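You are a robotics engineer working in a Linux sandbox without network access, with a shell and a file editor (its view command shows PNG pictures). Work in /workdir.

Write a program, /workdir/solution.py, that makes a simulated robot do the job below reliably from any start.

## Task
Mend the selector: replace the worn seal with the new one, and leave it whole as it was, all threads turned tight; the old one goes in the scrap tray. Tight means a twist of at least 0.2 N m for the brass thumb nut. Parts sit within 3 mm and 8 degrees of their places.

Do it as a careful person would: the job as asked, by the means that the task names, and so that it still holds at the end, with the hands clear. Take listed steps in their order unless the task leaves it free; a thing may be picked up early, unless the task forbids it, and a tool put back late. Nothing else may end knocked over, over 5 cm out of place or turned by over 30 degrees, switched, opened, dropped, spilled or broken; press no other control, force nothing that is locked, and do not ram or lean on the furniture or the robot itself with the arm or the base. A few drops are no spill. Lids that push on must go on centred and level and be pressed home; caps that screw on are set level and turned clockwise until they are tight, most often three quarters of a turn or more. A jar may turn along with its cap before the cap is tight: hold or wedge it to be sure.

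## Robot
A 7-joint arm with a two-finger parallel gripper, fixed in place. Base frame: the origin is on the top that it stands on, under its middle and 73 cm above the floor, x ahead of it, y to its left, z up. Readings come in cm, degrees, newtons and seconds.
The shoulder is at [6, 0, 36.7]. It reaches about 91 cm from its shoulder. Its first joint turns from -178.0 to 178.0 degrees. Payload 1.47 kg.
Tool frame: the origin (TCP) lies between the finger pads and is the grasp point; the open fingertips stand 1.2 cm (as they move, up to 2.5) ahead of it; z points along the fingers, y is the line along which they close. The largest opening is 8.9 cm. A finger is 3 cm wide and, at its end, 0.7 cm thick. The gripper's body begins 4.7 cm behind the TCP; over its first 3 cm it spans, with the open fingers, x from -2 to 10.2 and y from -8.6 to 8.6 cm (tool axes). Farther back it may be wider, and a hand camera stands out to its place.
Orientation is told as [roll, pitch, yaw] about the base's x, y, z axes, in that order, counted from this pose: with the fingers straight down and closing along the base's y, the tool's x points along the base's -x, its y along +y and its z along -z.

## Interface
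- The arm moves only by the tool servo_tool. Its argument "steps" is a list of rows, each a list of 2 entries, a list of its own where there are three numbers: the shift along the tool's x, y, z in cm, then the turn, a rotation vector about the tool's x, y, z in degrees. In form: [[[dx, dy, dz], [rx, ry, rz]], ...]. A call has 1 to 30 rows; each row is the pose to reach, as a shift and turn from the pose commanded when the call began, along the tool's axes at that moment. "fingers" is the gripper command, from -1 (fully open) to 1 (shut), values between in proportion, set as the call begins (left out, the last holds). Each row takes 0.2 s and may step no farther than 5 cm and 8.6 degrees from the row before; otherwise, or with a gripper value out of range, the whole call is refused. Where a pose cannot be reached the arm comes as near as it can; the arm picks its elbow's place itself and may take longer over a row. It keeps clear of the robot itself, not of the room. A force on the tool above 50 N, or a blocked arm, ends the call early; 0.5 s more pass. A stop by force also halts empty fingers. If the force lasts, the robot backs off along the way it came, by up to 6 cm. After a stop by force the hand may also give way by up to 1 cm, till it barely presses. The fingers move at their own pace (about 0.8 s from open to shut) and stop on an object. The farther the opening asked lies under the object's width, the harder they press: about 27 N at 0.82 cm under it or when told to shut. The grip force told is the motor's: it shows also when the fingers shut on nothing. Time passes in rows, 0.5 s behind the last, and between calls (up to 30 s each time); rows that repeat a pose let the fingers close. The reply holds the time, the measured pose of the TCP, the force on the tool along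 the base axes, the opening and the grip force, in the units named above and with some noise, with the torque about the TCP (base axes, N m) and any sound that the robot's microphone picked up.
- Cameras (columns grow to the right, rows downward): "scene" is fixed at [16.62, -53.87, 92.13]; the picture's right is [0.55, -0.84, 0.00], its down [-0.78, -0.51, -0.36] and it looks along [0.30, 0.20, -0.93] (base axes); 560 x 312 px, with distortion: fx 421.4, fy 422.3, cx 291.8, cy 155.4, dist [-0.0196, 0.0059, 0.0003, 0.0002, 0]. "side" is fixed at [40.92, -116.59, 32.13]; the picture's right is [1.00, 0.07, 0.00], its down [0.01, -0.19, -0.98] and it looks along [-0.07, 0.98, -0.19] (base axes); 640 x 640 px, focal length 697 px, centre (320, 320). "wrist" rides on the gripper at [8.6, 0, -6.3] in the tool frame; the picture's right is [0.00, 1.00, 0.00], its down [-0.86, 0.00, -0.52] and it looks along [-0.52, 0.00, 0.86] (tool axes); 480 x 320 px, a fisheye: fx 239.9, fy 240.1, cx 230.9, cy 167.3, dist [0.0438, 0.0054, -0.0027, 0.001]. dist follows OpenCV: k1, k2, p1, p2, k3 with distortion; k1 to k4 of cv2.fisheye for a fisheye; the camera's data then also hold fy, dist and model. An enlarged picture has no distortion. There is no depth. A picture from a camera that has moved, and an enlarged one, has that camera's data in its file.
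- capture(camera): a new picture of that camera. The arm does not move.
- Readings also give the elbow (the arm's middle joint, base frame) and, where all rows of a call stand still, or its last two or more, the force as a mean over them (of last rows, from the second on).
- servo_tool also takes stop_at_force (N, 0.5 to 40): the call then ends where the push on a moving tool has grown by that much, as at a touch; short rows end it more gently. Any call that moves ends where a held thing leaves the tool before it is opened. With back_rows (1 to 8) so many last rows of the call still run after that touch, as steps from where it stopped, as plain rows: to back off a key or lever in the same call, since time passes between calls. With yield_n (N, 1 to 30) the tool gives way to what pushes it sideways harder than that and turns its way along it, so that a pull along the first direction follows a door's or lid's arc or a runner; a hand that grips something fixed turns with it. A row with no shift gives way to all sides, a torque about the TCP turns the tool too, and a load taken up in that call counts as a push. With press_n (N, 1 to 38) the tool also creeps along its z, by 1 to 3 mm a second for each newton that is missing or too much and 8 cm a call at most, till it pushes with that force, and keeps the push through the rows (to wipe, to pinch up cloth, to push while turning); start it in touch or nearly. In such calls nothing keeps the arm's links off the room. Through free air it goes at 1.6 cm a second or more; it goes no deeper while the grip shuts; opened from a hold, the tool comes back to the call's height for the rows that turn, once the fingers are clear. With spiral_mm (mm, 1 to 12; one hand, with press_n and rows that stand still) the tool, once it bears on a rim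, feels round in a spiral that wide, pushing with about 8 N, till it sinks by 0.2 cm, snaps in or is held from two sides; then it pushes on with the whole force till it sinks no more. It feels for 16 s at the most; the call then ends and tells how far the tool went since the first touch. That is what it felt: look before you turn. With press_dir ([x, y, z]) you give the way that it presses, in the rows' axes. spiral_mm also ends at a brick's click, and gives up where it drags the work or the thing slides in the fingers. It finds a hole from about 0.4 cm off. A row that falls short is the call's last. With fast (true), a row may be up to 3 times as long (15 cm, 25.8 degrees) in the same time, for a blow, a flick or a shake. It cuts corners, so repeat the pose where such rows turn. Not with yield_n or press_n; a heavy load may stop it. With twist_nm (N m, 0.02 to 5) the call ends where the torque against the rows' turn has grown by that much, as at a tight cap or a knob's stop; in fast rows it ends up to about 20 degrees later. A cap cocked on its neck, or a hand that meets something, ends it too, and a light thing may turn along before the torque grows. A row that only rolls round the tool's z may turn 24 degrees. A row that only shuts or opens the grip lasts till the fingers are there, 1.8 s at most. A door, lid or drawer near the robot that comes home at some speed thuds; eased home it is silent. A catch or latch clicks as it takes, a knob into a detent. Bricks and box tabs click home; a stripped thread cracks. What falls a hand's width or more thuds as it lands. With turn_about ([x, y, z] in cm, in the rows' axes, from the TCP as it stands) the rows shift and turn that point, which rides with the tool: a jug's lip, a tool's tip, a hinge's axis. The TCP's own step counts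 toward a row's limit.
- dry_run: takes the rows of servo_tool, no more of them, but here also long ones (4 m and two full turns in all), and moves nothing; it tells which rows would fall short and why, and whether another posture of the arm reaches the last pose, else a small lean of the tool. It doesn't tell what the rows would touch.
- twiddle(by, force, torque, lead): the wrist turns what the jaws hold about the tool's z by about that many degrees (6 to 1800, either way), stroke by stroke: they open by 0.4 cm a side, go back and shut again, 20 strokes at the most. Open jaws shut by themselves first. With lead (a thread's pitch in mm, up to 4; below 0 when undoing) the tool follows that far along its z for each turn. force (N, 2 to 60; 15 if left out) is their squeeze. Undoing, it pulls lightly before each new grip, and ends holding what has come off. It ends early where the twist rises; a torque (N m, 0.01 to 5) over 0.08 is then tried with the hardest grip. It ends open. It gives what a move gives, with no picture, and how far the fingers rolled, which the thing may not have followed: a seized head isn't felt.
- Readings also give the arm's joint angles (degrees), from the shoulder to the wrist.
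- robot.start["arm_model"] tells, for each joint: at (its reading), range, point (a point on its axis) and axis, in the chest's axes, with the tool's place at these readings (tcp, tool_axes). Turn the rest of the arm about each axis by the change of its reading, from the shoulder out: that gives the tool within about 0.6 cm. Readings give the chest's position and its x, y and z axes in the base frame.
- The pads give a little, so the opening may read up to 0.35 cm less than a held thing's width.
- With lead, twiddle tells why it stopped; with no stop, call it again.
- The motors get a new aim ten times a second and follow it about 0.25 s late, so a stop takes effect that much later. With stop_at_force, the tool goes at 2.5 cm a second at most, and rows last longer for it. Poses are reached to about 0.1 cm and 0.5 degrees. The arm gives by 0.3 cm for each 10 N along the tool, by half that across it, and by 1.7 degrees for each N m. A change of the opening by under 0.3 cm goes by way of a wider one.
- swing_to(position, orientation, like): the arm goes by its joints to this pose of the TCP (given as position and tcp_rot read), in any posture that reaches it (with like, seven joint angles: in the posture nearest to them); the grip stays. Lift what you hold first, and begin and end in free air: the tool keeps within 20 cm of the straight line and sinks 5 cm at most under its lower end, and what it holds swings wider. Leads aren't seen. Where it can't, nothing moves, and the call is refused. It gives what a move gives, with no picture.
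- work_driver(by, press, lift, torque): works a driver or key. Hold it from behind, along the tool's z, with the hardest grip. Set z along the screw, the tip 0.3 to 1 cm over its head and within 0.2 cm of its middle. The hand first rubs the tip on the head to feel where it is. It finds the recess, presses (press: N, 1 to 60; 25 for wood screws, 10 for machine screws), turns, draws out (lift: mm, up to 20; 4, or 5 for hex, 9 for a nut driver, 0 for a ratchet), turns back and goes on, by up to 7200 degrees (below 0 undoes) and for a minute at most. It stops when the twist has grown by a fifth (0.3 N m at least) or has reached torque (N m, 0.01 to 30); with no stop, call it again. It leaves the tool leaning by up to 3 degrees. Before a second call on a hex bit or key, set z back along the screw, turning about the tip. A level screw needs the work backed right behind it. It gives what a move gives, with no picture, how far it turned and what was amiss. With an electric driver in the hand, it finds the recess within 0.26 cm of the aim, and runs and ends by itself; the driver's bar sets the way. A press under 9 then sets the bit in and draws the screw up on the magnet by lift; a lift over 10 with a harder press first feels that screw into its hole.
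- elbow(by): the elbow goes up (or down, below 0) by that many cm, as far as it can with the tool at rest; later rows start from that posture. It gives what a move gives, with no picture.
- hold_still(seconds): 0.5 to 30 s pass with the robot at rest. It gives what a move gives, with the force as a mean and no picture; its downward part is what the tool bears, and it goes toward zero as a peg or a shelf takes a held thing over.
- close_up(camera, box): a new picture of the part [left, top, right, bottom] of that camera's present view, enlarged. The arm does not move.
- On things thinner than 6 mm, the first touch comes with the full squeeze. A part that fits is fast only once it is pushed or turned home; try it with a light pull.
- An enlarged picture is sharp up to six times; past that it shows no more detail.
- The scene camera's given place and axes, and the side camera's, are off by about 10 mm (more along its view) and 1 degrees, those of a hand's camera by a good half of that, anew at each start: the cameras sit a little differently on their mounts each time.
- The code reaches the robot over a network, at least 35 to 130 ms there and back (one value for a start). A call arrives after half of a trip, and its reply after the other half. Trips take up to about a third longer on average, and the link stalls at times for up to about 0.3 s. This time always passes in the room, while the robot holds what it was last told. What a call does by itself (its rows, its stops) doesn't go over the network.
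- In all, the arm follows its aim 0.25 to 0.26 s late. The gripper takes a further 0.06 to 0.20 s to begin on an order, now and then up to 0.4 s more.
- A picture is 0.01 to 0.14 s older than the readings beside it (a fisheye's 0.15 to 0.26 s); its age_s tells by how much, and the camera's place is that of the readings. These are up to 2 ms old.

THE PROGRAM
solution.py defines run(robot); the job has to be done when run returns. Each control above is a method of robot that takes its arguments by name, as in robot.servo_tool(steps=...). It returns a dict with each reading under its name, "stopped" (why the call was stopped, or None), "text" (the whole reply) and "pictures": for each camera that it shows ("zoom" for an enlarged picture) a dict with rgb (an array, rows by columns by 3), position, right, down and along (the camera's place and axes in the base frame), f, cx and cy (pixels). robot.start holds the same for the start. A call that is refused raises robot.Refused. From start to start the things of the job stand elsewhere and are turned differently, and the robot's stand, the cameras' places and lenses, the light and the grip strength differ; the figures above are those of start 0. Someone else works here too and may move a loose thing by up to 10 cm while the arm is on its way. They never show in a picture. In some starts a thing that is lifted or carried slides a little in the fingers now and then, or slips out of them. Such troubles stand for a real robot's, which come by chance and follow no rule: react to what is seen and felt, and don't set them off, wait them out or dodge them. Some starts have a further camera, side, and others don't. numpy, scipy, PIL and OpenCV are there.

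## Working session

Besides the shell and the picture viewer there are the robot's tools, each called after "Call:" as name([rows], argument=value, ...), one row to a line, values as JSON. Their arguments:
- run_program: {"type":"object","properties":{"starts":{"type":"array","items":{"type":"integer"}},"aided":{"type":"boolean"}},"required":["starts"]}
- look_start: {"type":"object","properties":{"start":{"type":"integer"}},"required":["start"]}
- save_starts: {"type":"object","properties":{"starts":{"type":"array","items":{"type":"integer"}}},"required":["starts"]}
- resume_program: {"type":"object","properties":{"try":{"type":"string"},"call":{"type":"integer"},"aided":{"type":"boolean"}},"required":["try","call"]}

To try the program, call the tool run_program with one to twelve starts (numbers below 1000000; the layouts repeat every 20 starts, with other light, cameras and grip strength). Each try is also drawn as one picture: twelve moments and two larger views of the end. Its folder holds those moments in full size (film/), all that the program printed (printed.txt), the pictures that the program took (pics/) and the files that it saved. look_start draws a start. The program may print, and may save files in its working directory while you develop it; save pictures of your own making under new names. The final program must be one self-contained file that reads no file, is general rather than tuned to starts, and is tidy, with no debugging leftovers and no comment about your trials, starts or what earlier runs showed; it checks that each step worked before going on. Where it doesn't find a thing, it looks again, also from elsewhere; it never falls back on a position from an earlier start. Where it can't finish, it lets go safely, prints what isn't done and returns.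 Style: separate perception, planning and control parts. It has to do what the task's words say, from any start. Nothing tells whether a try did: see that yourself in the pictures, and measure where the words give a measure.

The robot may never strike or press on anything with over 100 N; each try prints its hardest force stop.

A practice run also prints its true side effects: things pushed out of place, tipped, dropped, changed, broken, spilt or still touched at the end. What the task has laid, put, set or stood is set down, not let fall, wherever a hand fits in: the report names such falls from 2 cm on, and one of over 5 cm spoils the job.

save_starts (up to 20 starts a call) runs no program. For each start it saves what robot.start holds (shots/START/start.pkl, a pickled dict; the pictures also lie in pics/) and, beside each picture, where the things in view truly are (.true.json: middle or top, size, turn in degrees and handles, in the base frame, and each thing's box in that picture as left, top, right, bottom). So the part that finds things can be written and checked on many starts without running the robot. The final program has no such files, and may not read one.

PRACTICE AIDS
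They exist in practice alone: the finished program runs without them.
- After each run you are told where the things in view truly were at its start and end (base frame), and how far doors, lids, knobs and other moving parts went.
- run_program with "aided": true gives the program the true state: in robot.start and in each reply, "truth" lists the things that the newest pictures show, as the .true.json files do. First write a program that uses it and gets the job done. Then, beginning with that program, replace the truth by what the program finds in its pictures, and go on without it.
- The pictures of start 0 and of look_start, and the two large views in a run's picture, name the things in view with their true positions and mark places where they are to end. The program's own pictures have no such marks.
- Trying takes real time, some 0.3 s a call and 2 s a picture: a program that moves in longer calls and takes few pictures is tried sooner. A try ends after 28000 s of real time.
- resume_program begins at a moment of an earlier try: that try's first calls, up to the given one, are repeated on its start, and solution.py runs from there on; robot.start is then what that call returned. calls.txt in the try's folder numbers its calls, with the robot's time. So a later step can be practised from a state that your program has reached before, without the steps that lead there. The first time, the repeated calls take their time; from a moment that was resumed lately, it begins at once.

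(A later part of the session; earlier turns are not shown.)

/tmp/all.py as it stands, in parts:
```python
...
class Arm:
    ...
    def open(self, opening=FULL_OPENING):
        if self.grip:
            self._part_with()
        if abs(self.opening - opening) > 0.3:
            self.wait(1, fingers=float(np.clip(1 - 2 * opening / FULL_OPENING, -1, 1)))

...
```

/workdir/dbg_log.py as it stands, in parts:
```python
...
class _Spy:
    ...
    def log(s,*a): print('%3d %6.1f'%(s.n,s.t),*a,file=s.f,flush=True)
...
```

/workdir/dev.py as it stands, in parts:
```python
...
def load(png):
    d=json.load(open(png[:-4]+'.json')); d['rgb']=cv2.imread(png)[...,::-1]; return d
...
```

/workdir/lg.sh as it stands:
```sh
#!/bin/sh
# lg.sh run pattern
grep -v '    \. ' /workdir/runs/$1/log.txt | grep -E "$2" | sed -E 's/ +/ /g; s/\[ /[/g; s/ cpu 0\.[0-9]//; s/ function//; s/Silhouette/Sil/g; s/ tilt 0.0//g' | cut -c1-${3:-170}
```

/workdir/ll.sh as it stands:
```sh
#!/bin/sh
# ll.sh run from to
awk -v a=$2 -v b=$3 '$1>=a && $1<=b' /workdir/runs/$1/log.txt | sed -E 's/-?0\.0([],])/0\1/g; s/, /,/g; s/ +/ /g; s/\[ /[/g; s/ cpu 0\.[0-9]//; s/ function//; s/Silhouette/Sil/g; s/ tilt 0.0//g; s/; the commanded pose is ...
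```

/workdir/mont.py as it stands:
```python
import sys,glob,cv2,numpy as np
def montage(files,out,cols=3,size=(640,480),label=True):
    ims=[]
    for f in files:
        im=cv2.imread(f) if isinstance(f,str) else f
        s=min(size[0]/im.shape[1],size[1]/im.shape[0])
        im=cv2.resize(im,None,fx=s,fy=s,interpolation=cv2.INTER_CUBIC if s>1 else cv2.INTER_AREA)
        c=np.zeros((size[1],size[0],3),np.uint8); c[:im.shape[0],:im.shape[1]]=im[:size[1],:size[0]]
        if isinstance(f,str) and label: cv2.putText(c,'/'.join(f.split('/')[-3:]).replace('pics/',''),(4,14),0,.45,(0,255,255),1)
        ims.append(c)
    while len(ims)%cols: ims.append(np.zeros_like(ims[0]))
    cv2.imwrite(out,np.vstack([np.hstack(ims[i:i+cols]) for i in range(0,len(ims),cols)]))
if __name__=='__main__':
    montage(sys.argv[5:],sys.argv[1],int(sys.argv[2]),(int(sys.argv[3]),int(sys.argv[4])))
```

Call:
run_program(starts=[21,13,4,10,15,18])

```text
start 21: the program ran to its end; ended at 1205 s after 657 calls; force stops 0; side effects: none; picture: runs/040_start21/film.png
truly, at the start (base frame, cm): new seal middle [41.0, 7.1, 0.6], turned -133.0 degrees; stator head middle [67.0, 6.5, 8.0], turned 0.0 degrees; brass thumb nut middle [61.2, 6.5, 8.1], turned 0.0 degrees; brass thumb nut middle [72.8, 6.5, 8.1], turned 0.0 degrees; worn seal middle [67.0, 6.5, 5.9], turned 0.0 degrees; scrap tray top [87.3, 9.0, 0.4], turned -17.0 degrees; leaflet middle [57.4, 32.0, 13.3], turned -6.0 degrees; pipette tip middle [16.0, 20.5, 3.0], turned 0.0 degrees; pipette tip middle [16.0, 16.5, 3.0], turned 0.0 degrees; reagent tube middle [16.0, 24.5, 3.2], turned 0.0 degrees; reagent tube middle [16.0, 28.5, 3.2], turned 0.0 degrees; filter cartridge middle [16.0, 32.5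, 3.5], turned 0.0 degrees; filter cartridge middle [16.0, 36.5, 3.5], turned 0.0 degrees
truly, at the end (base frame, cm): new seal middle [67.0, 6.5, 5.9], turned 179.0 degrees; stator head middle [67.0, 6.5, 8.0], turned -1.0 degrees; brass thumb nut middle [61.2, 6.5, 8.1], turned 92.0 degrees; brass thumb nut middle [72.8, 6.5, 8.1], turned 114.0 degrees; worn seal middle [87.1, 9.0, 1.0], turned 24.0 degrees; scrap tray top [87.3, 9.0, 0.4], turned -17.0 degrees; scrap tray middle [87.3, 9.0, 1.4], turned -17.0 degrees; leaflet middle [57.4, 32.0, 13.3], turned -6.0 degrees

start 13: the program ran to its end; ended at 1742 s after 846 calls; force stops 0; side effects: none; picture: runs/040_start13/film.png
truly, at the start (base frame, cm): new seal middle [42.5, -39.5, 0.6], turned 74.0 degrees; stator head middle [44.9, -28.6, 8.0], turned -45.0 degrees; brass thumb nut middle [40.8, -24.5, 8.1], turned -45.0 degrees; brass thumb nut middle [49.0, -32.7, 8.1], turned -45.0 degrees; scrap tray top [53.8, -42.4, 0.4], turned 40.0 degrees
truly, at the end (base frame, cm): new seal middle [44.9, -28.6, 5.9], turned 136.0 degrees; stator head middle [44.9, -28.7, 8.0], turned -46.0 degrees; brass thumb nut middle [40.8, -24.5, 8.1], turned 46.0 degrees; brass thumb nut middle [49.0, -32.7, 8.1], turned 77.0 degrees; worn seal middle [53.8, -42.3, 1.0], turned -40.0 degrees; scrap tray top [53.8, -42.5, 0.4], turned 40.0 degrees; scrap tray middle [53.8, -42.5, 1.4], turned 40.0 degrees; leaflet middle [71.0, -10.9, 13.3], turned -25.0 degrees
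Trouble: the stator head slipped out of the fingers.
Trouble: a move fell short (out of reach).
Trouble: a move fell short (out of reach).
Trouble: a move fell short (out of reach).
Trouble: a move fell short (out of reach).
Trouble: a move fell short (out of reach).
Trouble: a move fell short (out of reach).
Trouble: a move fell short (out of reach).
Trouble: a move fell short (out of reach).
Trouble: a move fell short (out of reach).
Trouble: a move fell short (out of reach).
Stopped: 10 tries with the worn seal failed. Not done: see that the worn seal is still in the tray.

start 4: the program ran to its end; ended at 1210 s after 659 calls; force stops 0; side effects: none; picture: runs/040_start4/film.png
truly, at the start (base frame, cm): new seal middle [47.7, -28.4, 0.6], turned -164.0 degrees; stator head middle [44.9, -35.7, 8.0], turned -45.0 degrees; brass thumb nut middle [40.8, -31.6, 8.1], turned -45.0 degrees; brass thumb nut middle [49.0, -39.8, 8.1], turned -45.0 degrees; worn seal middle [44.9, -35.7, 5.9], turned -45.0 degrees; scrap tray top [55.8, -47.8, 0.4], turned 47.0 degrees; leaflet middle [55.3, -11.0, 13.3], turned -36.0 degrees
truly, at the end (base frame, cm): new seal middle [44.9, -35.7, 5.9], turned -45.0 degrees; stator head middle [44.9, -35.7, 8.0], turned -46.0 degrees; brass thumb nut middle [40.8, -31.6, 8.0], turned 52.0 degrees; brass thumb nut middle [49.0, -39.8, 8.1], turned 81.0 degrees; worn seal middle [55.8, -47.9, 1.0], turned -46.0 degrees; scrap tray top [55.7, -47.9, 0.4], turned 47.0 degrees; scrap tray middle [55.7, -47.9, 1.4], turned 47.0 degrees; leaflet middle [55.3, -11.0, 13.3], turned -36.0 degrees

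start 10: the program ran to its end; ended at 1198 s after 633 calls; force stops 0; side effects: none; picture: runs/040_start10/film.png
truly, at the start (base frame, cm): new seal middle [41.0, -35.2, 0.6], turned -133.0 degrees; stator head middle [44.9, -28.6, 8.0], turned -45.0 degrees; brass thumb nut middle [40.8, -24.5, 8.1], turned -45.0 degrees; brass thumb nut middle [49.0, -32.7, 8.1], turned -45.0 degrees; worn seal middle [44.9, -28.6, 5.9], turned -45.0 degrees; scrap tray top [67.5, -36.1, 0.4], turned -49.0 degrees
truly, at the end (base frame, cm): new seal middle [44.9, -28.7, 5.9], turned -46.0 degrees; stator head middle [44.9, -28.6, 8.0], turned -46.0 degrees; brass thumb nut middle [40.8, -24.5, 8.1], turned 79.0 degrees; brass thumb nut middle [49.0, -32.7, 8.0], turned 51.0 degrees; worn seal middle [66.9, -36.7, 1.0], turned 31.0 degrees; scrap tray top [67.5, -36.1, 0.4], turned -49.0 degrees; scrap tray middle [67.5, -36.1, 1.4], turned -49.0 degrees; leaflet middle [56.5, -5.9, 13.3], turned -47.0 degrees

start 15: the program ran to its end; ended at 1094 s after 623 calls; force stops 0; side effects: none; picture: runs/040_start15/film.png
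truly, at the start (base frame, cm): new seal middle [60.6, -22.8, 0.6], turned 1.0 degrees; stator head middle [52.0, -35.7, 8.0], turned -45.0 degrees; brass thumb nut middle [47.9, -31.6, 8.1], turned -45.0 degrees; brass thumb nut middle [56.1, -39.8, 8.1], turned -45.0 degrees; scrap tray top [67.2, -43.9, 0.4], turned -141.0 degrees; leaflet middle [74.2, -12.4, 13.3], turned -44.0 degrees; pipette tip middle [25.8, 10.3, 3.0], turned -45.0 degrees; pipette tip middle [23.0, 7.4, 3.0], turned -45.0 degrees; reagent tube middle [28.6, 13.1, 3.2], turned -45.0 degrees; reagent tube middle [31.5, 15.9, 3.2], turned -45.0 degrees; filter cartridge middle [34.3, 18.7, 3.5], turned -45.0 degrees; filter cartridge middle [37.1, 21.6, 3.5], turned -45.0 degrees
truly, at the end (base frame, cm): new seal middle [52.0, -35.7, 5.9], turned -46.0 degrees; stator head middle [52.0, -35.8, 8.0], turned -45.0 degrees; brass thumb nut middle [47.9, -31.6, 8.1], turned 67.0 degrees; brass thumb nut middle [56.1, -39.8, 8.0], turned 24.0 degrees; worn seal middle [67.1, -43.8, 1.0], turned -32.0 degrees; scrap tray top [67.2, -43.9, 0.4], turned -141.0 degrees; scrap tray middle [67.2, -43.9, 1.4], turned -141.0 degrees; leaflet middle [74.2, -12.4, 13.3], turned -44.0 degrees

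start 18: the program ran to its end; ended at 1166 s after 652 calls; force stops 0; side effects: none; picture: runs/040_start18/film.png
truly, at the start (base frame, cm): new seal middle [38.9, -20.0, 0.6], turned -27.0 degrees; stator head middle [41.4, -32.2, 8.0], turned -45.0 degrees; brass thumb nut middle [37.3, -28.1, 8.1], turned -45.0 degrees; brass thumb nut middle [45.5, -36.3, 8.1], turned -45.0 degrees; scrap tray top [52.2, -30.6, 0.4], turned 134.0 degrees; leaflet middle [66.4, -20.7, 13.3], turned -43.0 degrees; filter cartridge middle [23.7, 22.3, 3.5], turned -45.0 degrees; filter cartridge middle [26.5, 25.1, 3.5], turned -45.0 degrees; reagent tube middle [20.9, 19.4, 3.2], turned -45.0 degrees; reagent tube middle [18.0, 16.6, 3.2], turned -45.0 degrees; pipette tip middle [15.2, 13.8, 3.0], turned -45.0 degrees; pipette tip middle [12.4, 11.0, 3.0], turned -45.0 degrees; scrap tray middle [52.2, -30.6, 1.4], turned 134.0 degrees
truly, at the end (base frame, cm): new seal middle [41.4, -32.2, 5.9], turned -45.0 degrees; stator head middle [41.4, -32.2, 8.0], turned -45.0 degrees; brass thumb nut middle [37.3, -28.1, 8.1], turned 62.0 degrees; brass thumb nut middle [45.5, -36.3, 8.1], turned 67.0 degrees; worn seal middle [52.2, -30.6, 1.0], turned -96.0 degrees; scrap tray top [52.2, -30.6, 0.4], turned 134.0 degrees; scrap tray middle [52.2, -30.6, 1.4], turned 134.0 degrees; leaflet middle [66.4, -20.7, 13.3], turned -43.0 degrees
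Trouble: the far nut slipped out of the fingers.
Trouble: the far nut is not where it was seen.
Trouble: the far nut is not where it was seen.
```

```bash
cd /workdir; python3 depth.py 040_start21 040_start13 040_start4 040_start10 040_start15 040_start18; ./lg.sh 040_start13 'RAISED|tighten|find_tray|_examine' | tail -30; grep -n 'out of reach' runs/040_start13/log.txt | head -5 | cut -c1-700
```

```text
040_start21 depth ['22 (1.00, 52 px/cm)', '4 (0.92, 56 px/cm)'] grip 27.5 0.25 0.23 0.21* 0.25 0.23* 0.25* 0.25 0.23 0.21*
040_start13 depth ['?', '?'] grip 22.9 0.25 0.23 0.21* 0.25 0.23 0.21 0.21 0.25 0.23 0.21 0.21 0.25 0.23* 0.25 0.23 0.21* 0.25 0.23 0.21 0.21*
040_start4 depth ['54 (1.00, 64 px/cm)', '7 (0.99, 56 px/cm)'] grip 21.7 0.25 0.23* 0.25 0.23* 0.25* 0.25 0.23 0.21*
040_start10 depth ['17 (1.00, 49 px/cm)', '36 (0.99, 52 px/cm)'] grip 27.9 0.25 0.23* 0.25 0.23* 0.25 0.23 0.21* 0.25*
040_start15 depth ['?', '?'] grip 28.2 0.25* 0.25 0.23* 0.25* 0.25 0.23*
040_start18 depth ['29 (1.00, 60 px/cm)', '15 (0.99, 68 px/cm)'] grip 25.5 0.25* 0.25 0.23* 0.25 0.23* 0.25*
266 430.6 _examine [worn seal:P([-0.044 -0. 5.266] yaw 48.5) [44.905 -28.637 5.9 ] -45.000] -> True
293 473.9 _examine [worn seal:P([16.011 -3.372 0.395] yaw 43.5) [53.786 -42.302 0.95 ] 0.006] -> True
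299 482.8 _examine [new seal:P([5.971 -9.386 0.016] yaw 119.4) [42.451 -39.481 0.654] -14.779] -> True
325 524.4 _examine [new seal:P([-0.008 -0.013 5.315] yaw -178.7) [44.883 -28.638 5.9 ] 29.995] -> True
331 533.2 _examine [stator head:P([-20.025 7.951 -0.011] yaw -41.7) [36.407 -8.801 1.459] 29.489] -> True
344 552.7 seat RAISED Trouble('the stator head slipped out of the fingers')
353 566.0 _examine [stator head:P([-19.119 7.784 10.424] yaw -39.8 tilt 0.3) [36.915 -9.608 11.924] 2.783] -> False
361 578.2 _examine [stator head:P([-19.322 8.512 0.033] yaw -41.1) [37.528 -8.846 3. ] -75] -> True
387 622.0 _examine [stator head:P([0.05 0.023 6.528] yaw -0.1) [45.008 -28.654 8.03 ] 30.000] -> True
393 630.8 _examine [near nut:P([-12.128 -8.062 -0.013] yaw 41.8) [30.665 -25.725 0.82 ] 29.318] -> True
472 771.9 _examine [near nut:P([-5.81 -0.028 7.21 ] yaw 60.4) [40.843 -24.537 8.552] 30.000] -> True
479 781.3 _examine [far nut:P([11.878 7.928 0.089] yaw 48.5) [58.922 -31.44 0.85 ] 29.436] -> True
554 913.2 _examine [far nut:P([5.789 0.005 7.28 ] yaw 40.1) [48.97 -32.736 8.593] 30.000] -> True
590 1022.2 tighten [far nut:P([5.789 0.005 7.28 ] yaw 40.1) [49. -32.745 0. ]] -> True
636 1164.4 tighten [near nut:P([-5.81 -0.028 7.21 ] yaw 60.4) [40.81 -24.53 0. ]] -> False
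681 1327.3 tighten [near nut:P([-5.81 -0.028 7.21 ] yaw 60.4) [40.81 -24.53 0. ]] -> False
705 1397.2 tighten [near nut:P([-5.81 -0.028 7.21 ] yaw 60.4) [40.81 -24.53 0. ]] -> True
739 1500.8 tighten [far nut:P([5.789 0.005 7.28 ] yaw 40.1) [49. -32.745 0. ]] -> True
784 1650.7 tighten [near nut:P([-5.81 -0.028 7.21 ] yaw 60.4) [40.81 -24.53 0. ]] -> True
790 1659.0 find_tray [scrap tray:P([16.073 -3.444 0. ] yaw 84.5)] -> None
797 1669.2 _examine RAISED Trouble('a move fell short (out of reach)')
804 1679.8 _examine RAISED Trouble('a move fell short (out of reach)')
807 1684.5 _examine RAISED Trouble('a move fell short (out of reach)')
810 1688.9 _examine RAISED Trouble('a move fell short (out of reach)')
817 1697.7 _examine RAISED Trouble('a move fell short (out of reach)')
820 1701.5 _examine RAISED Trouble('a move fell short (out of reach)')
827 1712.1 _examine RAISED Trouble('a move fell short (out of reach)')
834 1722.9 _examine RAISED Trouble('a move fell short (out of reach)')
841 1733.3 _examine RAISED Trouble('a move fell short (out of reach)')
844 1738.6 _examine RAISED Trouble('a move fell short (out of reach)')
382:358  574.6    . elbow 0  {'by': 30} p [37.63, -2.02, 12.01] F [-0.2, -0.2, 0.3] M [0.02, 0.0, -0.01] gap 8.89 0.0 j7 74.3  ['out of reach, approached as far as the arm can: row 1'] J [-87, -7, 87, 160] E 66
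411:380  613.0    . elbow 0  {'by': 30} p [44.98, -28.61, 13.55] F [-0.5, -0.5, 0.1] M [-0.01, 0.0, -0.01] gap 4.38 0.1 j7 -84.3  ['out of reach, approached as far as the arm can: row 1'] J [-173, -29, 136, 124] E 60
441:406  648.5    . elbow 0  {'by': 30} p [30.61, -25.66, 5.13] F [-0.3, -0.5, -0.5] M [0.02, 0.03, 0.02] gap 2.49 22.5 j7 -46.2  ['out of reach, approached as far as the arm can: row 1'] J [-172, -31, 136, 145] E 60
503:465  761.9    . elbow 0  {'by': 30} p [40.82, -24.6, 13.38] F [-0.1, 0.4, -0.3] M [0.04, 0.01, -0.02] gap 3.8 0.0 j7 -113.0  ['out of reach, approached as far as the arm can: row 1'] J [-167, -18, 134, 137] E 63
513:476  777.6    . elbow 0  {'by': 30} p [51.78, -31.19, 9.66] F [-0.6, 0.7, -0.5] M [0.0, 0.01, -0.02] gap 8.87 0.1 j7 -62.3  ['out of reach, approached as far as the arm can: row 1'] J [-174, -48, 135, 105] E 54
```

```bash
cd /workdir; ./lg.sh 040_start18 'RAISED|confirm|_examine|locate|grasp|fit d' | sed -n 1,200p | grep -n -A22 'slipped' | head -70
```

```text
14:210 339.7 check_grip RAISED Trouble('the far nut slipped out of the fingers')
15:210 339.7 unscrew RAISED Trouble('the far nut slipped out of the fingers')
16-219 354.7 locate [[Sil Sil]] -> P([5.758 -0.728 8.098] yaw 25.9 tilt 44.0) 0.02
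17-219 354.7 _examine [far nut:P([5.758 -0.728 8.098] yaw 25.9 tilt 44.0) [45.425 -36.277 10.133] 30.000] -> True
18-219 354.7 grasp [far nut:P([5.758 -0.728 8.098] yaw 25.9 tilt 44.0) P([6.618 0.503 19.13 ] yaw 32.4 tilt 180.0)] -> P([5.66 0.918 10.695] yaw 93.4 tilt 136.0) spin 90
19-223 362.0 fit d [0.023 -0.365 -0.178] rot [28.529 0.104 29.854] mis 0.020 chg 0.039
20-223 362.0 confirm [far nut:P([5.758 -0.728 8.098] yaw 25.9 tilt 44.0)] -> False
21-223 362.0 pick RAISED Trouble('the far nut is not where it was seen')
22-231 375.4 locate [[Sil Sil]] -> P([5.03 -0.263 8.071] yaw 57.3 tilt 44.0) 0.02
23-231 375.4 _examine [far nut:P([5.03 -0.263 8.071] yaw 57.3 tilt 44.0) [45.277 -36.352 8.655] 30.000] -> True
24-231 375.4 grasp [far nut:P([5.03 -0.263 8.071] yaw 57.3 tilt 44.0) P([6.576 0.337 17.656] yaw 32.2 tilt 180.0)] -> P([6.485 0.226 10.715] yaw 18.6 tilt 140.0) spin 16
25-235 381.8 fit d [0.034 -0.449 -0.154] rot [25.436 -0.053 30.099] mis 0.020 chg 0.021
26-235 381.8 confirm [far nut:P([5.03 -0.263 8.071] yaw 57.3 tilt 44.0)] -> False
27-235 381.8 pick RAISED Trouble('the far nut is not where it was seen')
28-243 393.7 locate [[Sil Sil]] -> P([5.779 -0.026 7.889] yaw 42.3) 0.02
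29-243 393.7 _examine [far nut:P([5.779 -0.026 7.889] yaw 42.3) [45.216 -36.15 8.629] 15.962] -> True
30-255 416.6 fit d [0.008 -0.006 0.008] rot [-0.003 -0.003 -0.762] mis 0.020 chg 0.004
31-255 416.6 confirm [far nut:P([5.79 -0.001 9.362] yaw 45.8)] -> True
32-271 443.5 locate [[Sil Sil]] -> P([12.008 -7.987 0.054] yaw 43.6) 0.017
33-271 443.5 _examine [far nut:P([12.008 -7.987 0.054] yaw 43.6) [44.242 -46.347 0.857] 5.509] -> True
34-277 452.3 locate [[Marks Marks]] -> P([0.024 -0.047 6.554] yaw -179.5) 0.008
35-277 452.3 _examine [stator head:P([0.024 -0.047 6.554] yaw 0.5) [41.363 -32.168 8. ] 0.028] -> True
36-277 452.3 grasp [stator head:P([0.024 -0.047 6.554] yaw 0.5) P([1. 0.055 17.001] yaw 2.7 tilt 180.0)] -> P([0.024 -0.047 10.084] yaw 2.6 tilt 180.0) spin 0
37-281 457.2 fit d [0.019 -0.006 0.015] rot [0. -0. 0.077] mis 0.003 chg 0.018
```

```bash
cd /workdir; grep -E '   \. ' runs/040_start13/log.txt | awk '$1>=335 && $1<=385' | sed -E 's/ +/ /g; s/ F \[.*j7/ j7/; s/out of reach, approached as far as the arm can/OOR/' | cut -c1-170; echo; grep -E '   \. ' runs/040_start13/log.txt | awk '$1>=784 && $1<=800' | sed -E 's/ +/ /g; s/ F \[.*j7/ j7/; s/out of reach, approached as far as the arm can/OOR/' | cut -c1-400
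```

```text
336 540.7 . servo 3 [-0.02, 0.01, 1.8, -0.05, -0.02, 0.04] {} p [36.35, -8.87, 5.37] j7 -49.7 J [-139, -26, 136, 152] E 61
337 542.8 . servo 7 [0.0, -0.0, 1.7, -0.0, -0.0, 0.0] {'stop_at_force': 4.0} p [36.4, -8.86, 3.64] j7 -55.3 J [-144, -30, 142, 150] E 60
338 544.0 . servo 1 [0.0, 0.0, 0.0, 0.0, 0.0, 0.0] {'fingers': 1.0} p [36.41, -8.83, 3.65] j7 -54.7 J [-144, -30, 142, 150] E 60
339 545.6 . hold_ 0 {'seconds': 1.0} p [36.4, -8.83, 3.65] j7 -54.7 J [-144, -30, 142, 150] E 60
341 547.4 . hold_ 0 {'seconds': 1.0} p [36.4, -8.83, 3.64] j7 -54.7 J [-144, -30, 142, 150] E 60
343 549.8 . servo 8 [0.0, 0.0, -2.4, -0.0, -0.0, -0.0] {'stop_at_force': 15.0} p [36.3, -8.91, 6.04] j7 -46.6 J [-137, -25, 134, 154] E 62
344 552.7 . servo 27 [13.75, 16.61, -7.01, 0.02, 0.19, -41.53] {} p [36.93, -9.62, 14.07] j7 -27.5 stopped in row 11: the held thing left the tool; the commanded pose is 
345 554.1 . servo 1 [0.0, 0.0, 0.0, 0.0, 0.0, 0.0] {'fingers': 0.101123595505618} p [36.92, -9.59, 14.06] j7 -27.5 J [-90, -16, 79, 157] E 65
346 556.4 . servo 8 [0.02, -0.01, -3.5, 0.0, -0.0, -0.0] {'stop_at_force': 20.0} p [36.81, -9.57, 17.66] j7 -30.3 J [-79, -26, 66, 156] E 64
347 559.1 . servo 10 [-5.18, 4.69, -3.4, -0.08, -0.36, -42.23] {} p [30.59, -12.76, 20.93] j7 -78.5 J [-66, -36, 42, 163] E 63
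348 560.5 . servo 1 [0.0, 0.0, 0.0, 0.0, 0.0, 0.0] {'fingers': -1.0} p [30.57, -12.76, 20.92] j7 -78.5 J [-66, -36, 42, 163] E 63
349 562.2 . hold_ 0 {'seconds': 1.0} p [30.57, -12.76, 20.92] j7 -78.5 J [-66, -36, 42, 163] E 63
351 564.4 . servo 7 [8.04, 0.05, 0.02, -0.05, -0.15, -0.21] {} p [37.65, -8.93, 20.83] j7 -66.1 J [-68, -26, 54, 154] E 65
352 566.0 . hold_ 0 {'seconds': 1.0} p [37.63, -8.94, 20.83] j7 -66.1 J [-68, -26, 54, 154] E 65
355 571.2 . servo 21 [3.24, -6.46, 8.89, -0.03, -0.02, 118.4] {} p [37.68, -2.01, 12.02] j7 41.8 J [-88, -39, 94, 154] E 60
356 572.8 . hold_ 0 {'seconds': 1.0} p [37.64, -2.03, 12.03] j7 41.7 J [-88, -39, 94, 155] E 60
358 574.6 . elbow 0 {'by': 30} p [37.63, -2.02, 12.01] j7 74.3 ['OOR: row 1'] J [-87, -7, 87, 160] E 66
359 576.6 . servo 7 [7.83, 0.02, 0.02, 0.2, -0.1, -0.02] {} p [37.5, -9.73, 11.96] j7 62.0 J [-118, -6, 105, 157] E 66
360 578.2 . hold_ 0 {'seconds': 1.0} p [37.49, -9.72, 11.95] j7 62.0 J [-118, -6, 105, 157] E 66
362 579.9 . servo 1 [0.0, 0.0, 0.0, 0.0, 0.0, 0.0] {'fingers': -0.101123595505618} p [37.49, -9.72, 11.95] j7 62.0 J [-118, -6, 105, 157] E 66
363 583.3 . servo 14 [-0.84, 0.22, 4.91, 0.08, -0.01, -74.73] {} p [37.4, -8.99, 7.04] j7 -33.3 J [-150, -18, 143, 154] E 63
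364 584.9 . hold_ 0 {'seconds': 1.0} p [37.4, -8.99, 7.05] j7 -33.2 J [-150, -18, 143, 154] E 63
366 586.3 . servo 3 [-0.04, -0.01, 1.79, -0.07, -0.03, -0.05] {} p [37.28, -8.92, 5.19] j7 -43.3 J [-151, -23, 147, 152] E 62
367 588.3 . servo 7 [0.0, 0.0, 1.7, 0.0, 0.0, -0.0] {'stop_at_force': 4.0} p [37.24, -9.03, 3.67] j7 -52.8 J [-146, -30, 144, 149] E 60
368 590.0 . servo 1 [0.0, 0.0, 0.0, 0.0, 0.0, 0.0] {'fingers': 1.0} p [37.27, -8.99, 3.67] j7 -52.7 J [-146, -30, 144, 149] E 60
369 591.6 . hold_ 0 {'seconds': 1.0} p [37.27, -8.99, 3.66] j7 -52.8 J [-146, -30, 144, 149] E 60
371 593.4 . hold_ 0 {'seconds': 1.0} p [37.27, -8.99, 3.66] j7 -52.8 J [-146, -30, 144, 149] E 60
373 596.0 . servo 9 [0.0, -0.01, -2.4, -0.0, -0.0, 0.0] {'stop_at_force': 15.0} p [37.25, -8.96, 6.03] j7 -45.1 J [-140, -24, 136, 152] E 62
374 601.6 . servo 24 [12.76, 16.82, -7.01, 0.27, -0.02, -41.14] {} p [44.98, -28.59, 12.85] j7 -93.3 J [-162, -38, 124, 122] E 58
375 603.2 . hold_ 0 {'seconds': 1.0} p [44.95, -28.59, 12.89] j7 -93.3 J [-162, -38, 124, 122] E 58
377 608.6 . servo 26 [-0.01, 0.02, 3.75, -0.0, -0.0, 0.0] {'stop_at_force': 7.0} p [44.99, -28.67, 10.17] j7 -97.2 stopped in row 23: the force on the tool changed by as 
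378 610.3 . servo 1 [0.0, 0.0, 0.0, 0.0, 0.0, 0.0] {'fingers': 0.011235955056179692} p [44.99, -28.67, 10.17] j7 -97.2 J [-163, -42, 125, 122] E 56
379 611.7 . servo 4 [0.01, -0.02, -3.5, -0.0, -0.0, 0.0] {} p [45.02, -28.62, 13.58] j7 -94.6 J [-159, -39, 120, 122] E 58
380 613.0 . elbow 0 {'by': 30} p [44.98, -28.61, 13.55] j7 -84.3 ['OOR: row 1'] J [-173, -29, 136, 124] E 60
381 615.2 . servo 8 [-5.96, -3.6, -3.49, -0.25, -0.14, 31.31] {} p [37.93, -27.97, 17.15] j7 -59.4 J [-149, -22, 108, 136] E 63
382 616.6 . servo 1 [0.0, 0.0, 0.0, 0.0, 0.0, 0.0] {'fingers': -1.0} p [37.94, -27.98, 17.14] j7 -59.4 J [-149, -22, 108, 136] E 63
383 618.3 . hold_ 0 {'seconds': 1.0} p [37.94, -27.98, 17.14] j7 -59.4 J [-149, -22, 108, 136] E 63
385 620.4 . servo 7 [8.05, -0.02, 0.06, -0.05, 0.0, 0.2] {} p [46.05, -28.58, 17.12] j7 -56.3 J [-159, -33, 120, 120] E 60

784 1650.7 . servo 4 [0.0, 0.02, -3.5, 0.0, -0.0, -0.0] {} p [40.84, -24.39, 13.66] j7 -159.3 J [-153, -25, 120, 136] E 62
785 1652.3 . hold_ 0 {'seconds': 1.0} p [40.85, -24.41, 13.65] j7 -159.3 J [-154, -25, 120, 136] E 62
787 1657.4 . servo 21 [-13.13, 9.58, -1.69, 0.15, -0.35, 135.23] {} p [51.89, -36.49, 15.51] j7 -33.3 J [-170, -60, 114, 95] E 50
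788 1659.0 . hold_ 0 {'seconds': 1.0} p [51.89, -36.47, 15.49] j7 -33.3 J [-170, -60, 114, 95] E 50
791 1660.7 . elbow 0 {'by': 30} p [51.85, -36.48, 15.52] j7 -28.2 ['OOR: row 1'] J [-175, -51, 125, 96] E 53
792 1663.4 . servo 10 [-1.44, 1.18, 5.53, 0.13, 0.18, 18.44] {} p [50.03, -36.34, 9.82] j7 -17.0 J [-173, -58, 123, 100] E 50
793 1664.8 . servo 1 [0.0, 0.0, 0.0, 0.0, 0.0, 0.0] {'fingers': -1.0} p [50.03, -36.32, 9.81] j7 -17.0 J [-173, -58, 123, 100] E 50
794 1666.4 . hold_ 0 {'seconds': 1.0} p [50.03, -36.32, 9.81] j7 -17.0 J [-173, -58, 123, 100] E 50
796 1667.6 . elbow 0 {'by': 30} p [50.04, -36.31, 9.81] j7 -15.9 ['OOR: row 1'] J [-175, -56, 126, 100] E 51
797 1669.2 . servo 7 [8.13, 0.17, -0.17, -0.2, -0.1, -0.06] {} p [53.34, -41.51, 10.22] j7 -19.0 ['OOR: row 5 (row 5: joint 1 at its end (1 is at the shoulder); short by 1.2 cm and 0.0 degrees)'] J [-175, -90, 93, 81] E 36
798 1671.5 . servo 8 [0.01, 0.02, -3.5, 0.0, -0.0, 0.0] {'stop_at_force': 20.0} p [53.22, -41.59, 13.48] j7 -19.2 J [-175, -87, 91, 81] E 38
799 1672.5 . elbow 0 {'by': 30} p [53.24, -41.58, 13.43] j7 -19.1 ['OOR: row 1'] J [-175, -85, 93, 81] E 39
800 1675.2 . servo 10 [-3.97, 4.9, 3.44, 0.23, -0.02, -45.26] {} p [47.06, -40.82, 10.09] j7 -74.0 J [-170, -86, 96, 96] E 38
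```

```bash
cd /workdir; ./ll.sh 040_start13 591 620 230; python3 - <<'E'
import pickle,numpy as np
S=pickle.load(open('/workdir/shots/13/start.pkl','rb'))
print(S['arm_model']); print(S['joint angles'],S['position'])
E
```

```text
591 1023.3 . elbow 0 {'by': 30} p [48.99,-32.8,13.67] F [0,0.7,-0.3] M [0,0.01,-0.02] gap 3.81 0.1 j7 -84.9 ['out of reach,approached as far as the arm can: row 1'] J [-172,-43,128,109] E 56
592 1027.2 . servo 16 [-5.0,-10.5,0.01,-0.16,0,-90.62] p [40.83,-24.37,13.55] F [0,-0.3,0.5] M [0.02,-0.02,-0.02] gap 3.81 0.0 j7 -169.5 J [-157,-23,124,137] E 63
593 1028.8 . hold_ 0 {'seconds': 1.0} p [40.84,-24.38,13.55] F [0.2,-0.3,0.9] M [0,0.02,0.02] gap 3.81 0.1 j7 -169.5 J [-157,-23,124,137] E 63
594 1030.1 . servo 3 [-0.06,-0.04,1.73,0.1,0.05,-0.11] p [40.79,-24.4,11.94] F [0.1,0.5,0.9] M [0,-0.01,0] gap 3.81 0.1 j7 -172.3 J [-160,-25,128,136] E 62
595 1032.1 . servo 7 [0,0,1.7,0,0,0] {'stop_at_force': 4.0} p [40.9,-24.61,10.2] F [-0.4,-0.3,0.1] M [0.02,0,-0.02] gap 3.81 0.0 j7 -175.3 J [-163,-28,132,135] E 61
596 1033.3 . servo 1 [0,0,0,0,0,0] {'fingers': 1.0} p [40.83,-24.62,10.22] F [-2.7,-1.0,0.3] M [0.04,0.01,0.04] gap 2.52 22.4 j7 -175.3 J [-163,-28,132,135] E 61
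597 1036.6 . servo 13 [0,0,0,0,0,290] p [41.02,-24.53,10.11] F [1.3,-1.0,0.6] M [0,-0.07,0.07] gap 2.52 22.9 j7 96.1 J [-140,-62,104,131] E 49
598 1037.8 . servo 1 [0,0,0,0,0,0] {'fingers': 0.14157303370786511} p [40.93,-24.53,10.11] F [-1.0,-0.1,0.4] M [0.02,-0.01,-0.03] gap 3.85 0.1 j7 96.2 J [-140,-62,104,131] E 49
599 1041.1 . servo 13 [0,0,0,0,0,-290] p [40.91,-24.44,10.15] F [-1.3,0.1,0.4] M [0.05,-0.04,0.02] gap 3.85 0.0 j7 -175.6 J [-162,-29,131,135] E 61
600 1042.3 . servo 1 [0,0,0,0,0,0] {'fingers': 1.0} p [40.81,-24.49,10.16] F [-2.8,-1.0,0.1] M [-0.02,-0.03,-0.09] gap 2.52 23.3 j7 -175.0 J [-162,-29,131,136] E 61
601 1045.6 . servo 13 [0,0,0,0,0,290] p [40.9,-24.53,10.18] F [0,0.6,-0.7] M [-0.02,0,0.18] gap 2.52 23.1 j7 95.9 J [-140,-62,104,131] E 49
602 1046.9 . servo 1 [0,0,0,0,0,0] {'fingers': 0.14157303370786511} p [40.89,-24.54,10.18] F [0.4,-1.0,-0.4] M [0.02,0.04,0.01] gap 3.83 0.0 j7 96.4 J [-140,-62,104,131] E 49
603 1050.1 . servo 13 [0,0,0,0,0,-290] p [40.99,-24.39,10.15] F [0.1,0.5,-0.3] M [0,0.03,-0.01] gap 3.83 0.1 j7 -175.5 J [-162,-29,131,135] E 60
604 1068.4 . twidd 0 {'by': 90,'force': 60,'torque': 0.25,'lead': 0.1} p [40.82,-24.55,10.19] F [0.1,-0.1,-0.3] M [-0.04,0.05,-0.01] gap 3.83 0.1 j7 -87.8 J [-145,-48,112,132] E 55
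605 1072.0 . servo 15 [-0.01,-0.02,0,-0.09,0.07,-101.82] p [40.79,-24.47,10.2] F [0,-0.5,0.5] M [0,0.02,0.01] gap 3.83 0.0 j7 -175.1 J [-163,-28,131,136] E 61
606 1073.2 . servo 1 [0,0,0,0,0,0] {'fingers': 1.0} p [40.78,-24.47,10.2] F [-0.4,1.0,0.3] M [0.03,-0.09,-0.03] gap 2.5 23.1 j7 -175.0 J [-163,-28,131,136] E 61
607 1076.5 . servo 13 [0,0,0,0,0,290] p [40.82,-24.54,10.22] F [0.5,-0.1,0.1] M [0.15,0.01,0.05] gap 2.5 22.2 j7 95.6 J [-140,-62,104,132] E 49
608 1077.7 . servo 1 [0,0,0,0,0,0] {'fingers': 0.14157303370786511} p [40.81,-24.54,10.21] F [-0.2,0.2,0.1] M [-0.01,0.01,-0.03] gap 3.83 0.0 j7 96.1 J [-140,-62,104,132] E 49
609 1081.0 . servo 13 [0,0,0,0,0,-290] p [40.87,-24.46,10.22] F [-0.2,0.7,-0.4] M [0,-0.01,0] gap 3.83 0.1 j7 -175.8 J [-162,-29,131,135] E 61
610 1082.2 . servo 1 [0,0,0,0,0,0] {'fingers': 1.0} p [40.8,-24.52,10.23] F [-1.7,0,0] M [0.04,-0.01,0.06] gap 2.51 22.8 j7 -175.3 J [-162,-29,130,135] E 61
611 1085.5 . servo 13 [0,0,0,0,0,290] p [40.84,-24.55,10.21] F [0.3,-0.9,0.6] M [-0.04,-0.05,0.15] gap 2.51 22.6 j7 95.8 J [-140,-62,104,131] E 49
612 1086.5 . servo 1 [0,0,0,0,0,0] {'fingers': 0.14157303370786511} p [40.84,-24.54,10.2] F [0.5,0.4,0.3] M [0.01,-0.03,0.01] gap 3.82 0.0 j7 95.9 J [-140,-62,104,131] E 49
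613 1089.8 . servo 13 [0,0,0,0,0,-290] p [40.83,-24.48,10.14] F [-1.0,-0.8,-0.7] M [-0.05,-0.02,-0.03] gap 3.82 0.1 j7 -175.9 J [-162,-29,131,135] E 61
614 1098.6 . twidd 0 {'by': 90,'force': 60,'torque': 0.23,'lead': 0.1} p [40.88,-24.5,10.18] F [0.7,0.1,0.4] M [0.02,-0.03,-0.02] gap 3.8 0.0 j7 -99.1 J [-146,-46,113,133] E 56
615 1102.0 . servo 14 [-0.08,0,-0.01,0.08,-0.08,-89.72] p [40.84,-24.46,10.15] F [-0.5,-1.5,0.1] M [-0.01,0.01,0] gap 3.8 0.1 j7 -175.6 J [-162,-29,131,135] E 61
616 1103.2 . servo 1 [0,0,0,0,0,0] {'fingers': 1.0} p [40.79,-24.55,10.14] F [-2.8,0.2,0.9] M [-0.01,0.14,0.07] gap 2.54 23.3 j7 -175.6 J [-162,-29,131,135] E 61
617 1106.4 . servo 13 [0,0,0,0,0,290] p [40.82,-24.55,10.15] F [-0.2,-0.5,0.5] M [0.12,-0.01,0.21] gap 2.54 23.2 j7 95.7 J [-140,-62,104,131] E 49
618 1107.7 . servo 1 [0,0,0,0,0,0] {'fingers': 0.14157303370786511} p [40.82,-24.56,10.14] F [0.2,-1.2,-0.3] M [0.02,-0.02,0] gap 3.86 0.0 j7 96.3 J [-140,-62,104,131] E 49
619 1111.1 . servo 13 [0,0,0,0,0,-290] p [40.8,-24.61,10.15] F [0.3,-0.5,-0.3] M [-0.05,0.02,0.03] gap 3.86 0.0 j7 -175.4 J [-163,-29,131,135] E 61
620 1112.3 . servo 1 [0,0,0,0,0,0] {'fingers': 1.0} p [40.84,-24.61,10.16] F [0.7,-0.4,-1.1] M [-0.03,-0.06,-0.05] gap 2.52 23.1 j7 -175.4 J [-163,-29,131,135] E 61
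{'at': [-75.36, -21.22, 5.87, 137.58, 2.33, 63.57, 109.08], 'range': [[-175.0, 175.0], [-116.0, 118.0], [-175.0, 175.0], [-3.0, 181.0], [-175.0, 175.0], [-95.0, 178.0], [-175.0, 175.0]], 'point': [[6.0, 0.0, 0.0], [6.0, 0.0, 0.0], [3.32, 10.26, 27.32], [5.07, 5.69, 29.21], [16.51, -26.45, 20.89], [16.51, -26.45, 20.89], [18.99, -33.64, 11.19]], 'axis': [[0.0, 0.0, 1.0], [0.9675, 0.2528, 0.0], [-0.0915, 0.3502, 0.9322], [0.9384, 0.3437, -0.037], [0.2924, -0.8463, -0.4453], [0.9451, 0.3268, -0.0005], [-0.0006, 0.0, -1.0]], 'slides': [False, False, False, False, False, False, False], 'tcp': [18.98, -33.64, -3.79], 'tool_axes': [[-1.0, 0.0001, 0.0006], [0.0001, 1.0, 0.0], [-0.0006, 0.0, -1.0]]}
[-75.4, -21.2, 5.9, 137.6, 2.3, 63.6, 109.1] [18.98, -33.63, 32.92]
```

```bash
cd /workdir; python3 - <<'E'
import re,glob,numpy as np
for f in sorted(glob.glob('runs/03[4-9]*/log.txt')+glob.glob('runs/04*/log.txt')):
    R=[(int(l.split()[0]),)+tuple(map(int,m.groups())) for l in open(f) for m in [re.search(r"J \[(-?\d+), (-?\d+), (-?\d+), (-?\d+)\] E (\d+)",l)] if m]
    if not R: continue
    R=np.array(R); a=np.abs(R[:,3]); k=np.flatnonzero(a>80)
    print(f[5:-8],'j1',R[:,1].min(),R[:,1].max(),'j2',R[:,2].min(),'|j3| max',a.max(),'n>80',len(k),R[k[:1],0],'elbow calls',open(f).read().count('elbow 0'),'Emin',R[:,5].min())
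E
grep -E '   \. (servo|elbow)' runs/040_start13/log.txt | awk '$1>=215 && $1<=336' | sed -E 's/ +/ /g; s/\] \{.* p \[/] p [/; s/ F \[.*j7/ j7/; s/out of reach, approached as far as the arm can/OOR/; s/servo [0-9]+ \[[^]]*\]//; s/stopped.*J/J/' | cut -c1-110 | awk 'NR%2==0'; cat dbg_base.py
```

```text
034_start11 j1 8 87 j2 -18 |j3| max 79 n>80 0 [] elbow calls 0 Emin 37
034_start12 j1 -79 47 j2 -36 |j3| max 57 n>80 0 [] elbow calls 1 Emin 54
034_start13 j1 -95 -6 j2 -21 |j3| max 59 n>80 0 [] elbow calls 0 Emin 47
034_start14 j1 -93 19 j2 -23 |j3| max 53 n>80 0 [] elbow calls 1 Emin 48
034_start16 j1 -59 16 j2 -8 |j3| max 48 n>80 0 [] elbow calls 0 Emin 42
034_start6 j1 -115 9 j2 -47 |j3| max 76 n>80 0 [] elbow calls 3 Emin 48
039_start11 j1 19 87 j2 0 |j3| max 47 n>80 0 [] elbow calls 0 Emin 37
039_start17 j1 -103 0 j2 -53 |j3| max 68 n>80 0 [] elbow calls 1 Emin 37
039_start19 j1 -98 6 j2 -53 |j3| max 68 n>80 0 [] elbow calls 1 Emin 47
039_start21 j1 -12 49 j2 2 |j3| max 40 n>80 0 [] elbow calls 0 Emin 47
039_start25 j1 -73 86 j2 -41 |j3| max 92 n>80 2 [10] elbow calls 2 Emin 36
039_start28 j1 -136 -17 j2 -16 |j3| max 58 n>80 0 [] elbow calls 0 Emin 50
039_start34 j1 -103 13 j2 -47 |j3| max 65 n>80 0 [] elbow calls 1 Emin 48
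040_start10 j1 -87 12 j2 -25 |j3| max 57 n>80 0 [] elbow calls 1 Emin 38
040_start13 j1 -176 -6 j2 -92 |j3| max 147 n>80 467 [329] elbow calls 27 Emin 36
040_start15 j1 -103 -1 j2 -54 |j3| max 68 n>80 0 [] elbow calls 2 Emin 37
040_start18 j1 -89 71 j2 -27 |j3| max 74 n>80 0 [] elbow calls 1 Emin 43
040_start21 j1 -22 49 j2 -2 |j3| max 49 n>80 0 [] elbow calls 0 Emin 35
040_start4 j1 -100 0 j2 -4 |j3| max 59 n>80 0 [] elbow calls 0 Emin 41
218 357.0 .  p [58.9, -31.52, 2.99] j7 0.3 J [-48, 57, 22, 87] E 48
220 361.8 .  p [52.12, -31.47, 9.86] j7 -15.6 J [-60, 40, 28, 106] E 56
224 367.0 .  p [60.08, -31.46, 9.74] j7 -14.3 J [-50, 51, 26, 86] E 52
230 375.8 .  p [45.89, -28.69, 16.99] j7 -16.6 J [-70, 21, 35, 123] E 62
234 381.1 .  p [44.86, -28.66, 13.53] j7 12.7 J [-63, 23, 26, 125] E 62
238 386.2 .  p [44.84, -28.61, 10.08] j7 15.2 J [-60, 28, 23, 125] E 60
244 393.9 .  p [44.82, -28.6, 12.35] j7 13.0 J [-62, 24, 25, 125] E 61
248 406.3 .  p [36.36, -8.88, 5.37] j7 83.3 J [-42, 18, 18, 157] E 63
252 412.1 .  p [36.5, -8.81, 4.09] j7 88.1 J [-39, 21, 13, 155] E 62
254 415.7 .  p [34.67, -2.08, 10.47] j7 68.3 J [-50, -2, 47, 166] E 66
258 420.9 .  p [36.68, -9.82, 10.65] j7 64.3 J [-57, 4, 37, 159] E 66
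264 429.0 .  p [45.0, -29.58, 14.96] j7 56.7 J [-66, 22, 29, 124] E 62
268 434.9 .  p [44.85, -28.7, 11.41] j7 28.4 J [-68, 28, 32, 125] E 61
272 439.9 .  p [44.96, -28.6, 8.04] j7 31.2 J [-65, 32, 27, 124] E 59
278 447.2 .  p [44.88, -28.62, 10.44] j7 30.1 J [-69, 29, 32, 124] E 60
283 455.9 .  p [53.89, -42.44, 6.84] j7 15.7 J [-60, 57, 26, 81] E 49
285 463.5 .  p [53.84, -42.35, 3.13] j7 16.0 J [-59, 61, 24, 79] E 47
287 467.0 .  p [49.93, -36.4, 9.86] j7 32.4 J [-61, 41, 24, 103] E 55
291 472.3 .  p [54.41, -43.07, 10.14] j7 27.8 J [-59, 54, 24, 79] E 50
297 481.2 .  p [43.02, -40.36, 9.62] j7 29.3 J [-69, 38, 23, 109] E 57
301 486.8 .  p [42.4, -39.48, 6.27] j7 36.2 J [-68, 40, 21, 111] E 56
305 491.8 .  p [42.48, -39.43, 2.81] j7 37.3 J [-66, 45, 18, 109] E 54
311 499.5 .  p [42.53, -39.37, 5.14] j7 36.7 J [-66, 42, 19, 111] E 55
315 507.9 .  p [44.98, -28.64, 8.8] j7 -4.5 J [-73, 34, 35, 123] E 59
317 513.7 .  p [44.85, -28.62, 8.12] j7 -4.4 J [-72, 34, 34, 124] E 58
319 517.5 .  p [37.94, -27.66, 14.75] j7 -20.0 J [-88, 15, 46, 138] E 64
323 522.8 .  p [45.81, -28.83, 14.83] j7 -9.9 J [-77, 27, 42, 122] E 61
329 531.6 .  p [37.06, -8.16, 10.37] j7 -77.2 J [-128, -9, 119, 158] E 65
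333 537.8 .  p [36.37, -8.79, 7.17] j7 -43.0 J [-133, -22, 129, 155] E 63


_M={'at': [-66.46, -8.13, 3.29, 127.67, 0.54, 60.44, 116.53], 'range': [[-175.0, 175.0], [-116.0, 118.0], [-175.0, 175.0], [-3.0, 181.0], [-175.0, 175.0], [-95.0, 178.0], [-175.0, 175.0]], 'point': [[6.0, 0.0, 0.0], [6.0, 0.0, 0.0], [4.35, 3.8, 29.01], [6.69, -0.84, 29.75], [21.78, -30.88, 19.6], [21.78, -30.88, 19.6], [25.17, -37.68, 9.9]], 'axis': [[0.0, 0.0, 1.0], [0.9168, 0.3994, 0.0], [-0.0565, 0.1296, 0.99], [0.8926, 0.4509, -0.0081], [0.3886, -0.7782, -0.4933], [0.8947, 0.4468, 0.0], [0.0, 0.0, -1.0]], 'slides': [False, False, False, False, False, False, False], 'tcp': [25.17, -37.68, -5.08], 'tool_axes': [[-1.0, -0.0001, 0.0], [-0.0001, 1.0, 0.0], [0.0, 0.0, -1.0]]}
def setup(robot):
    global arm,reach,show,go,ramp,turn_by
    reach=Reach({**robot.start,'arm_model':_M}); arm=Arm(robot,reach)
    studs=[np.array([37.27,-28.08,10.15]),np.array([45.47,-36.28,10.15])]
    def yaw(i):
        U=arm.reply.get('truth',[]); U=U['things'] if isinstance(U,dict) else U
        return [(x['centre'][2],int(x['yaw'])) for x in U if 'nut' in x['name'] and abs(x['centre'][0]-studs[i][0])<1][:1]
    def go(i,spin):
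        arm.open(3.8); arm.move(arm.aim.shifted(4*UP)); h=reach.hand(studs[i],spin); arm.move(h.shifted(4*UP)); arm.settle(); arm.move(h); arm.wait(1,fingers=1.0)
    def turn_by(i,a):
        go(i,a/2); arm.screw(a); print('turn',i,a,yaw(i))
    def ramp(i,Ts):
        out=[]
        for T in Ts:
            go(i,130); arm.screw(260,step=9,**({'twist_nm':T} if T else {})); out.append('%s%s:%s'%(T,'*' if arm.reply['stopped'] else '',yaw(i)))
            out+=[l for l in arm.reply['text'].split('\n') if 'sound' in l or 'heard' in l]
        print('ramp',i,*out)
```

```bash
cd /workdir; cat ed.py dev.py; for f in runs/0[234]*/log.txt; do grep -A1 'locate \[\[' $f | grep -B1 'new seal' | grep -o 'locate \[\[[A-Za-z ]*\]'; done | sort | uniq -c; for f in runs/0[01234]*/log.txt; do echo $(echo $f | grep -o 'start[0-9]*') $(grep -m1 -oP "'fingers': 1.0.*gap [\d.]+ \K[\d.]+" $f); done | sort -u -k1,1 | sort -n -k2 | tr '\n' ';'; cat t_loc.py
```

```text
def edit(name,*pairs):
    import glob
    f=glob.glob(f'/workdir/src/{name}_*.py')[0] if len(name)==1 else name; s=open(f).read()
    for a,b in zip(pairs[::2],pairs[1::2]):
        if isinstance(a,tuple):
            i=s.index(a[0]); j=s.index(a[1],i+1) if a[1] else len(s); s=s[:i]+b+s[j:]
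        else:
            assert s.count(a)==1,(s.count(a),a); s=s.replace(a,b)
    open(f,'w').write(s)
import glob,json,pickle,os,sys
import numpy as np
np.set_printoptions(precision=3,suppress=True,linewidth=200)
def source(): return ''.join(open(f).read() for f in sorted(glob.glob('/workdir/src/*.py')))
open('/tmp/all.py','w').write(source())
exec(compile(source(),'/tmp/all.py','exec'),globals())
from mont import montage
def load(png):
    d=json.load(open(png[:-4]+'.json')); d['rgb']=cv2.imread(png)[...,::-1]; return d
def truth0(s):
    T={}
    for f in glob.glob(f'/workdir/shots/{s}/pics/*.true.json'):
        for x in json.load(open(f))['things']: T[x['name']]=x
    return T
def true_valve(s):
    v=truth0(s%20)['stator head']; P=Pose.level([0,0,0],v['yaw']); q=P.local(v['centre']); q=np.round(q*2)/2; q[2]=0
    return Pose.level(P.apply(q),v['yaw'])
def state(run):
    m,tint,v=pickle.load(open(f'/workdir/runs/{run}/state.pkl','rb')); return Pose(*m),tint,v and Pose(*v)
def view(run,n,st=None):
    m,tint,v=state(st or run); f=glob.glob(f'/workdir/runs/{run}/pics/{n:03d}_*.png')[0]; return WristView(load(f),Pose(*pickle.load(open(f'/workdir/runs/{run}/hands.pkl','rb'))[tuple(json.load(open(f[:-4]+'.json'))['position'])]),m,tint)
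def draw(v,*sets):
    im=np.clip(v.smooth,0,255).astype(np.uint8)[...,::-1].copy()
    for P,c in zip(sets,((0,0,255),(0,255,0),(255,0,0))):
        if P is not None:
            for p in P: cv2.circle(im,(int(round(p[0])),int(round(p[1]))),1,c,-1)
    return im
def pics(run):
    """call number -> picture number for capture/close_up calls"""
    calls=[l.split() for l in open(f'/workdir/runs/{run}/calls.txt')]
    n=[int(c[0].rstrip(':.')) for c in calls if len(c)>1 and any(k in ' '.join(c) for k in('capture','close_up'))]
    p=[int(os.path.basename(f)[:3]) for f in sorted(glob.glob(f'/workdir/runs/{run}/pics/*.png')) if not os.path.basename(f).startswith('000')]
    return dict(zip(n,p))
def last_pics(run,call,k=2):
    P=pics(run); return [P[c] for c in sorted(P) if c<=call][-k:]
     71 locate [[Marks Marks]
      2 locate [[Marks Silhouette]
      5 locate [[Silhouette Marks]
      3 locate [[Silhouette Silhouette]
start23;start3;start4;start14 21.4;start13 22.8;start19 25.2;start18 25.5;start0 27.3;start9 27.3;start11 27.4;start25 27.5;start2 27.8;start10 27.9;start16 27.9;start17 27.9;start34 28.0;start7 28.0;start12 28.1;start28 28.1;start15 28.2;start6 28.2;start21 28.3;from dev import *
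import re,time
def cases(run):
    valve=state(run)[2]; L=open(f'runs/{run}/log.txt').read().split('\n')
    for i,l in enumerate(L):
        if ' locate [' in l and '_examine' in L[i+1]:
            m=re.search(r'_examine \[([a-z ]+):.*\[\s*([-\d. ]+)\] [-\d.]+\] ->',L[i+1])
            yield int(l.split()[0]),m.group(1),np.array(m.group(2).split(),float)
K={'near nut':Nut,'far nut':Nut,'worn seal':WornSeal,'new seal':NewSeal,'stator head':Stator}
if __name__=='__main__':
  for run in sys.argv[1:]:
    valve=state(run)[2]
    for call,name,p in cases(run):
        part=K[name](name,valve); S=[]
        for n in last_pics(run,call):
            v=view(run,n); s=part.sight(v,p); S.append(s)
            if s: p=v.on_level(s.pixels.mean(0),p[2])
        if None in S: print(run,call,name,'unseen',[s is None for s in S]); continue
        t=time.process_time()
        def ground(q):
            l=valve.local(q)
            return 0 if q[2]<4.5 else {Nut:7.3,Stator:6.5}.get(K[name],5.3)
        r=part.locate(S,ground)
        print(run,call,name,r and (valve.local(r.p),round(r.tilt),round(float(misfit(S,r)),3)),'%.1f'%(time.process_time()-t))
```

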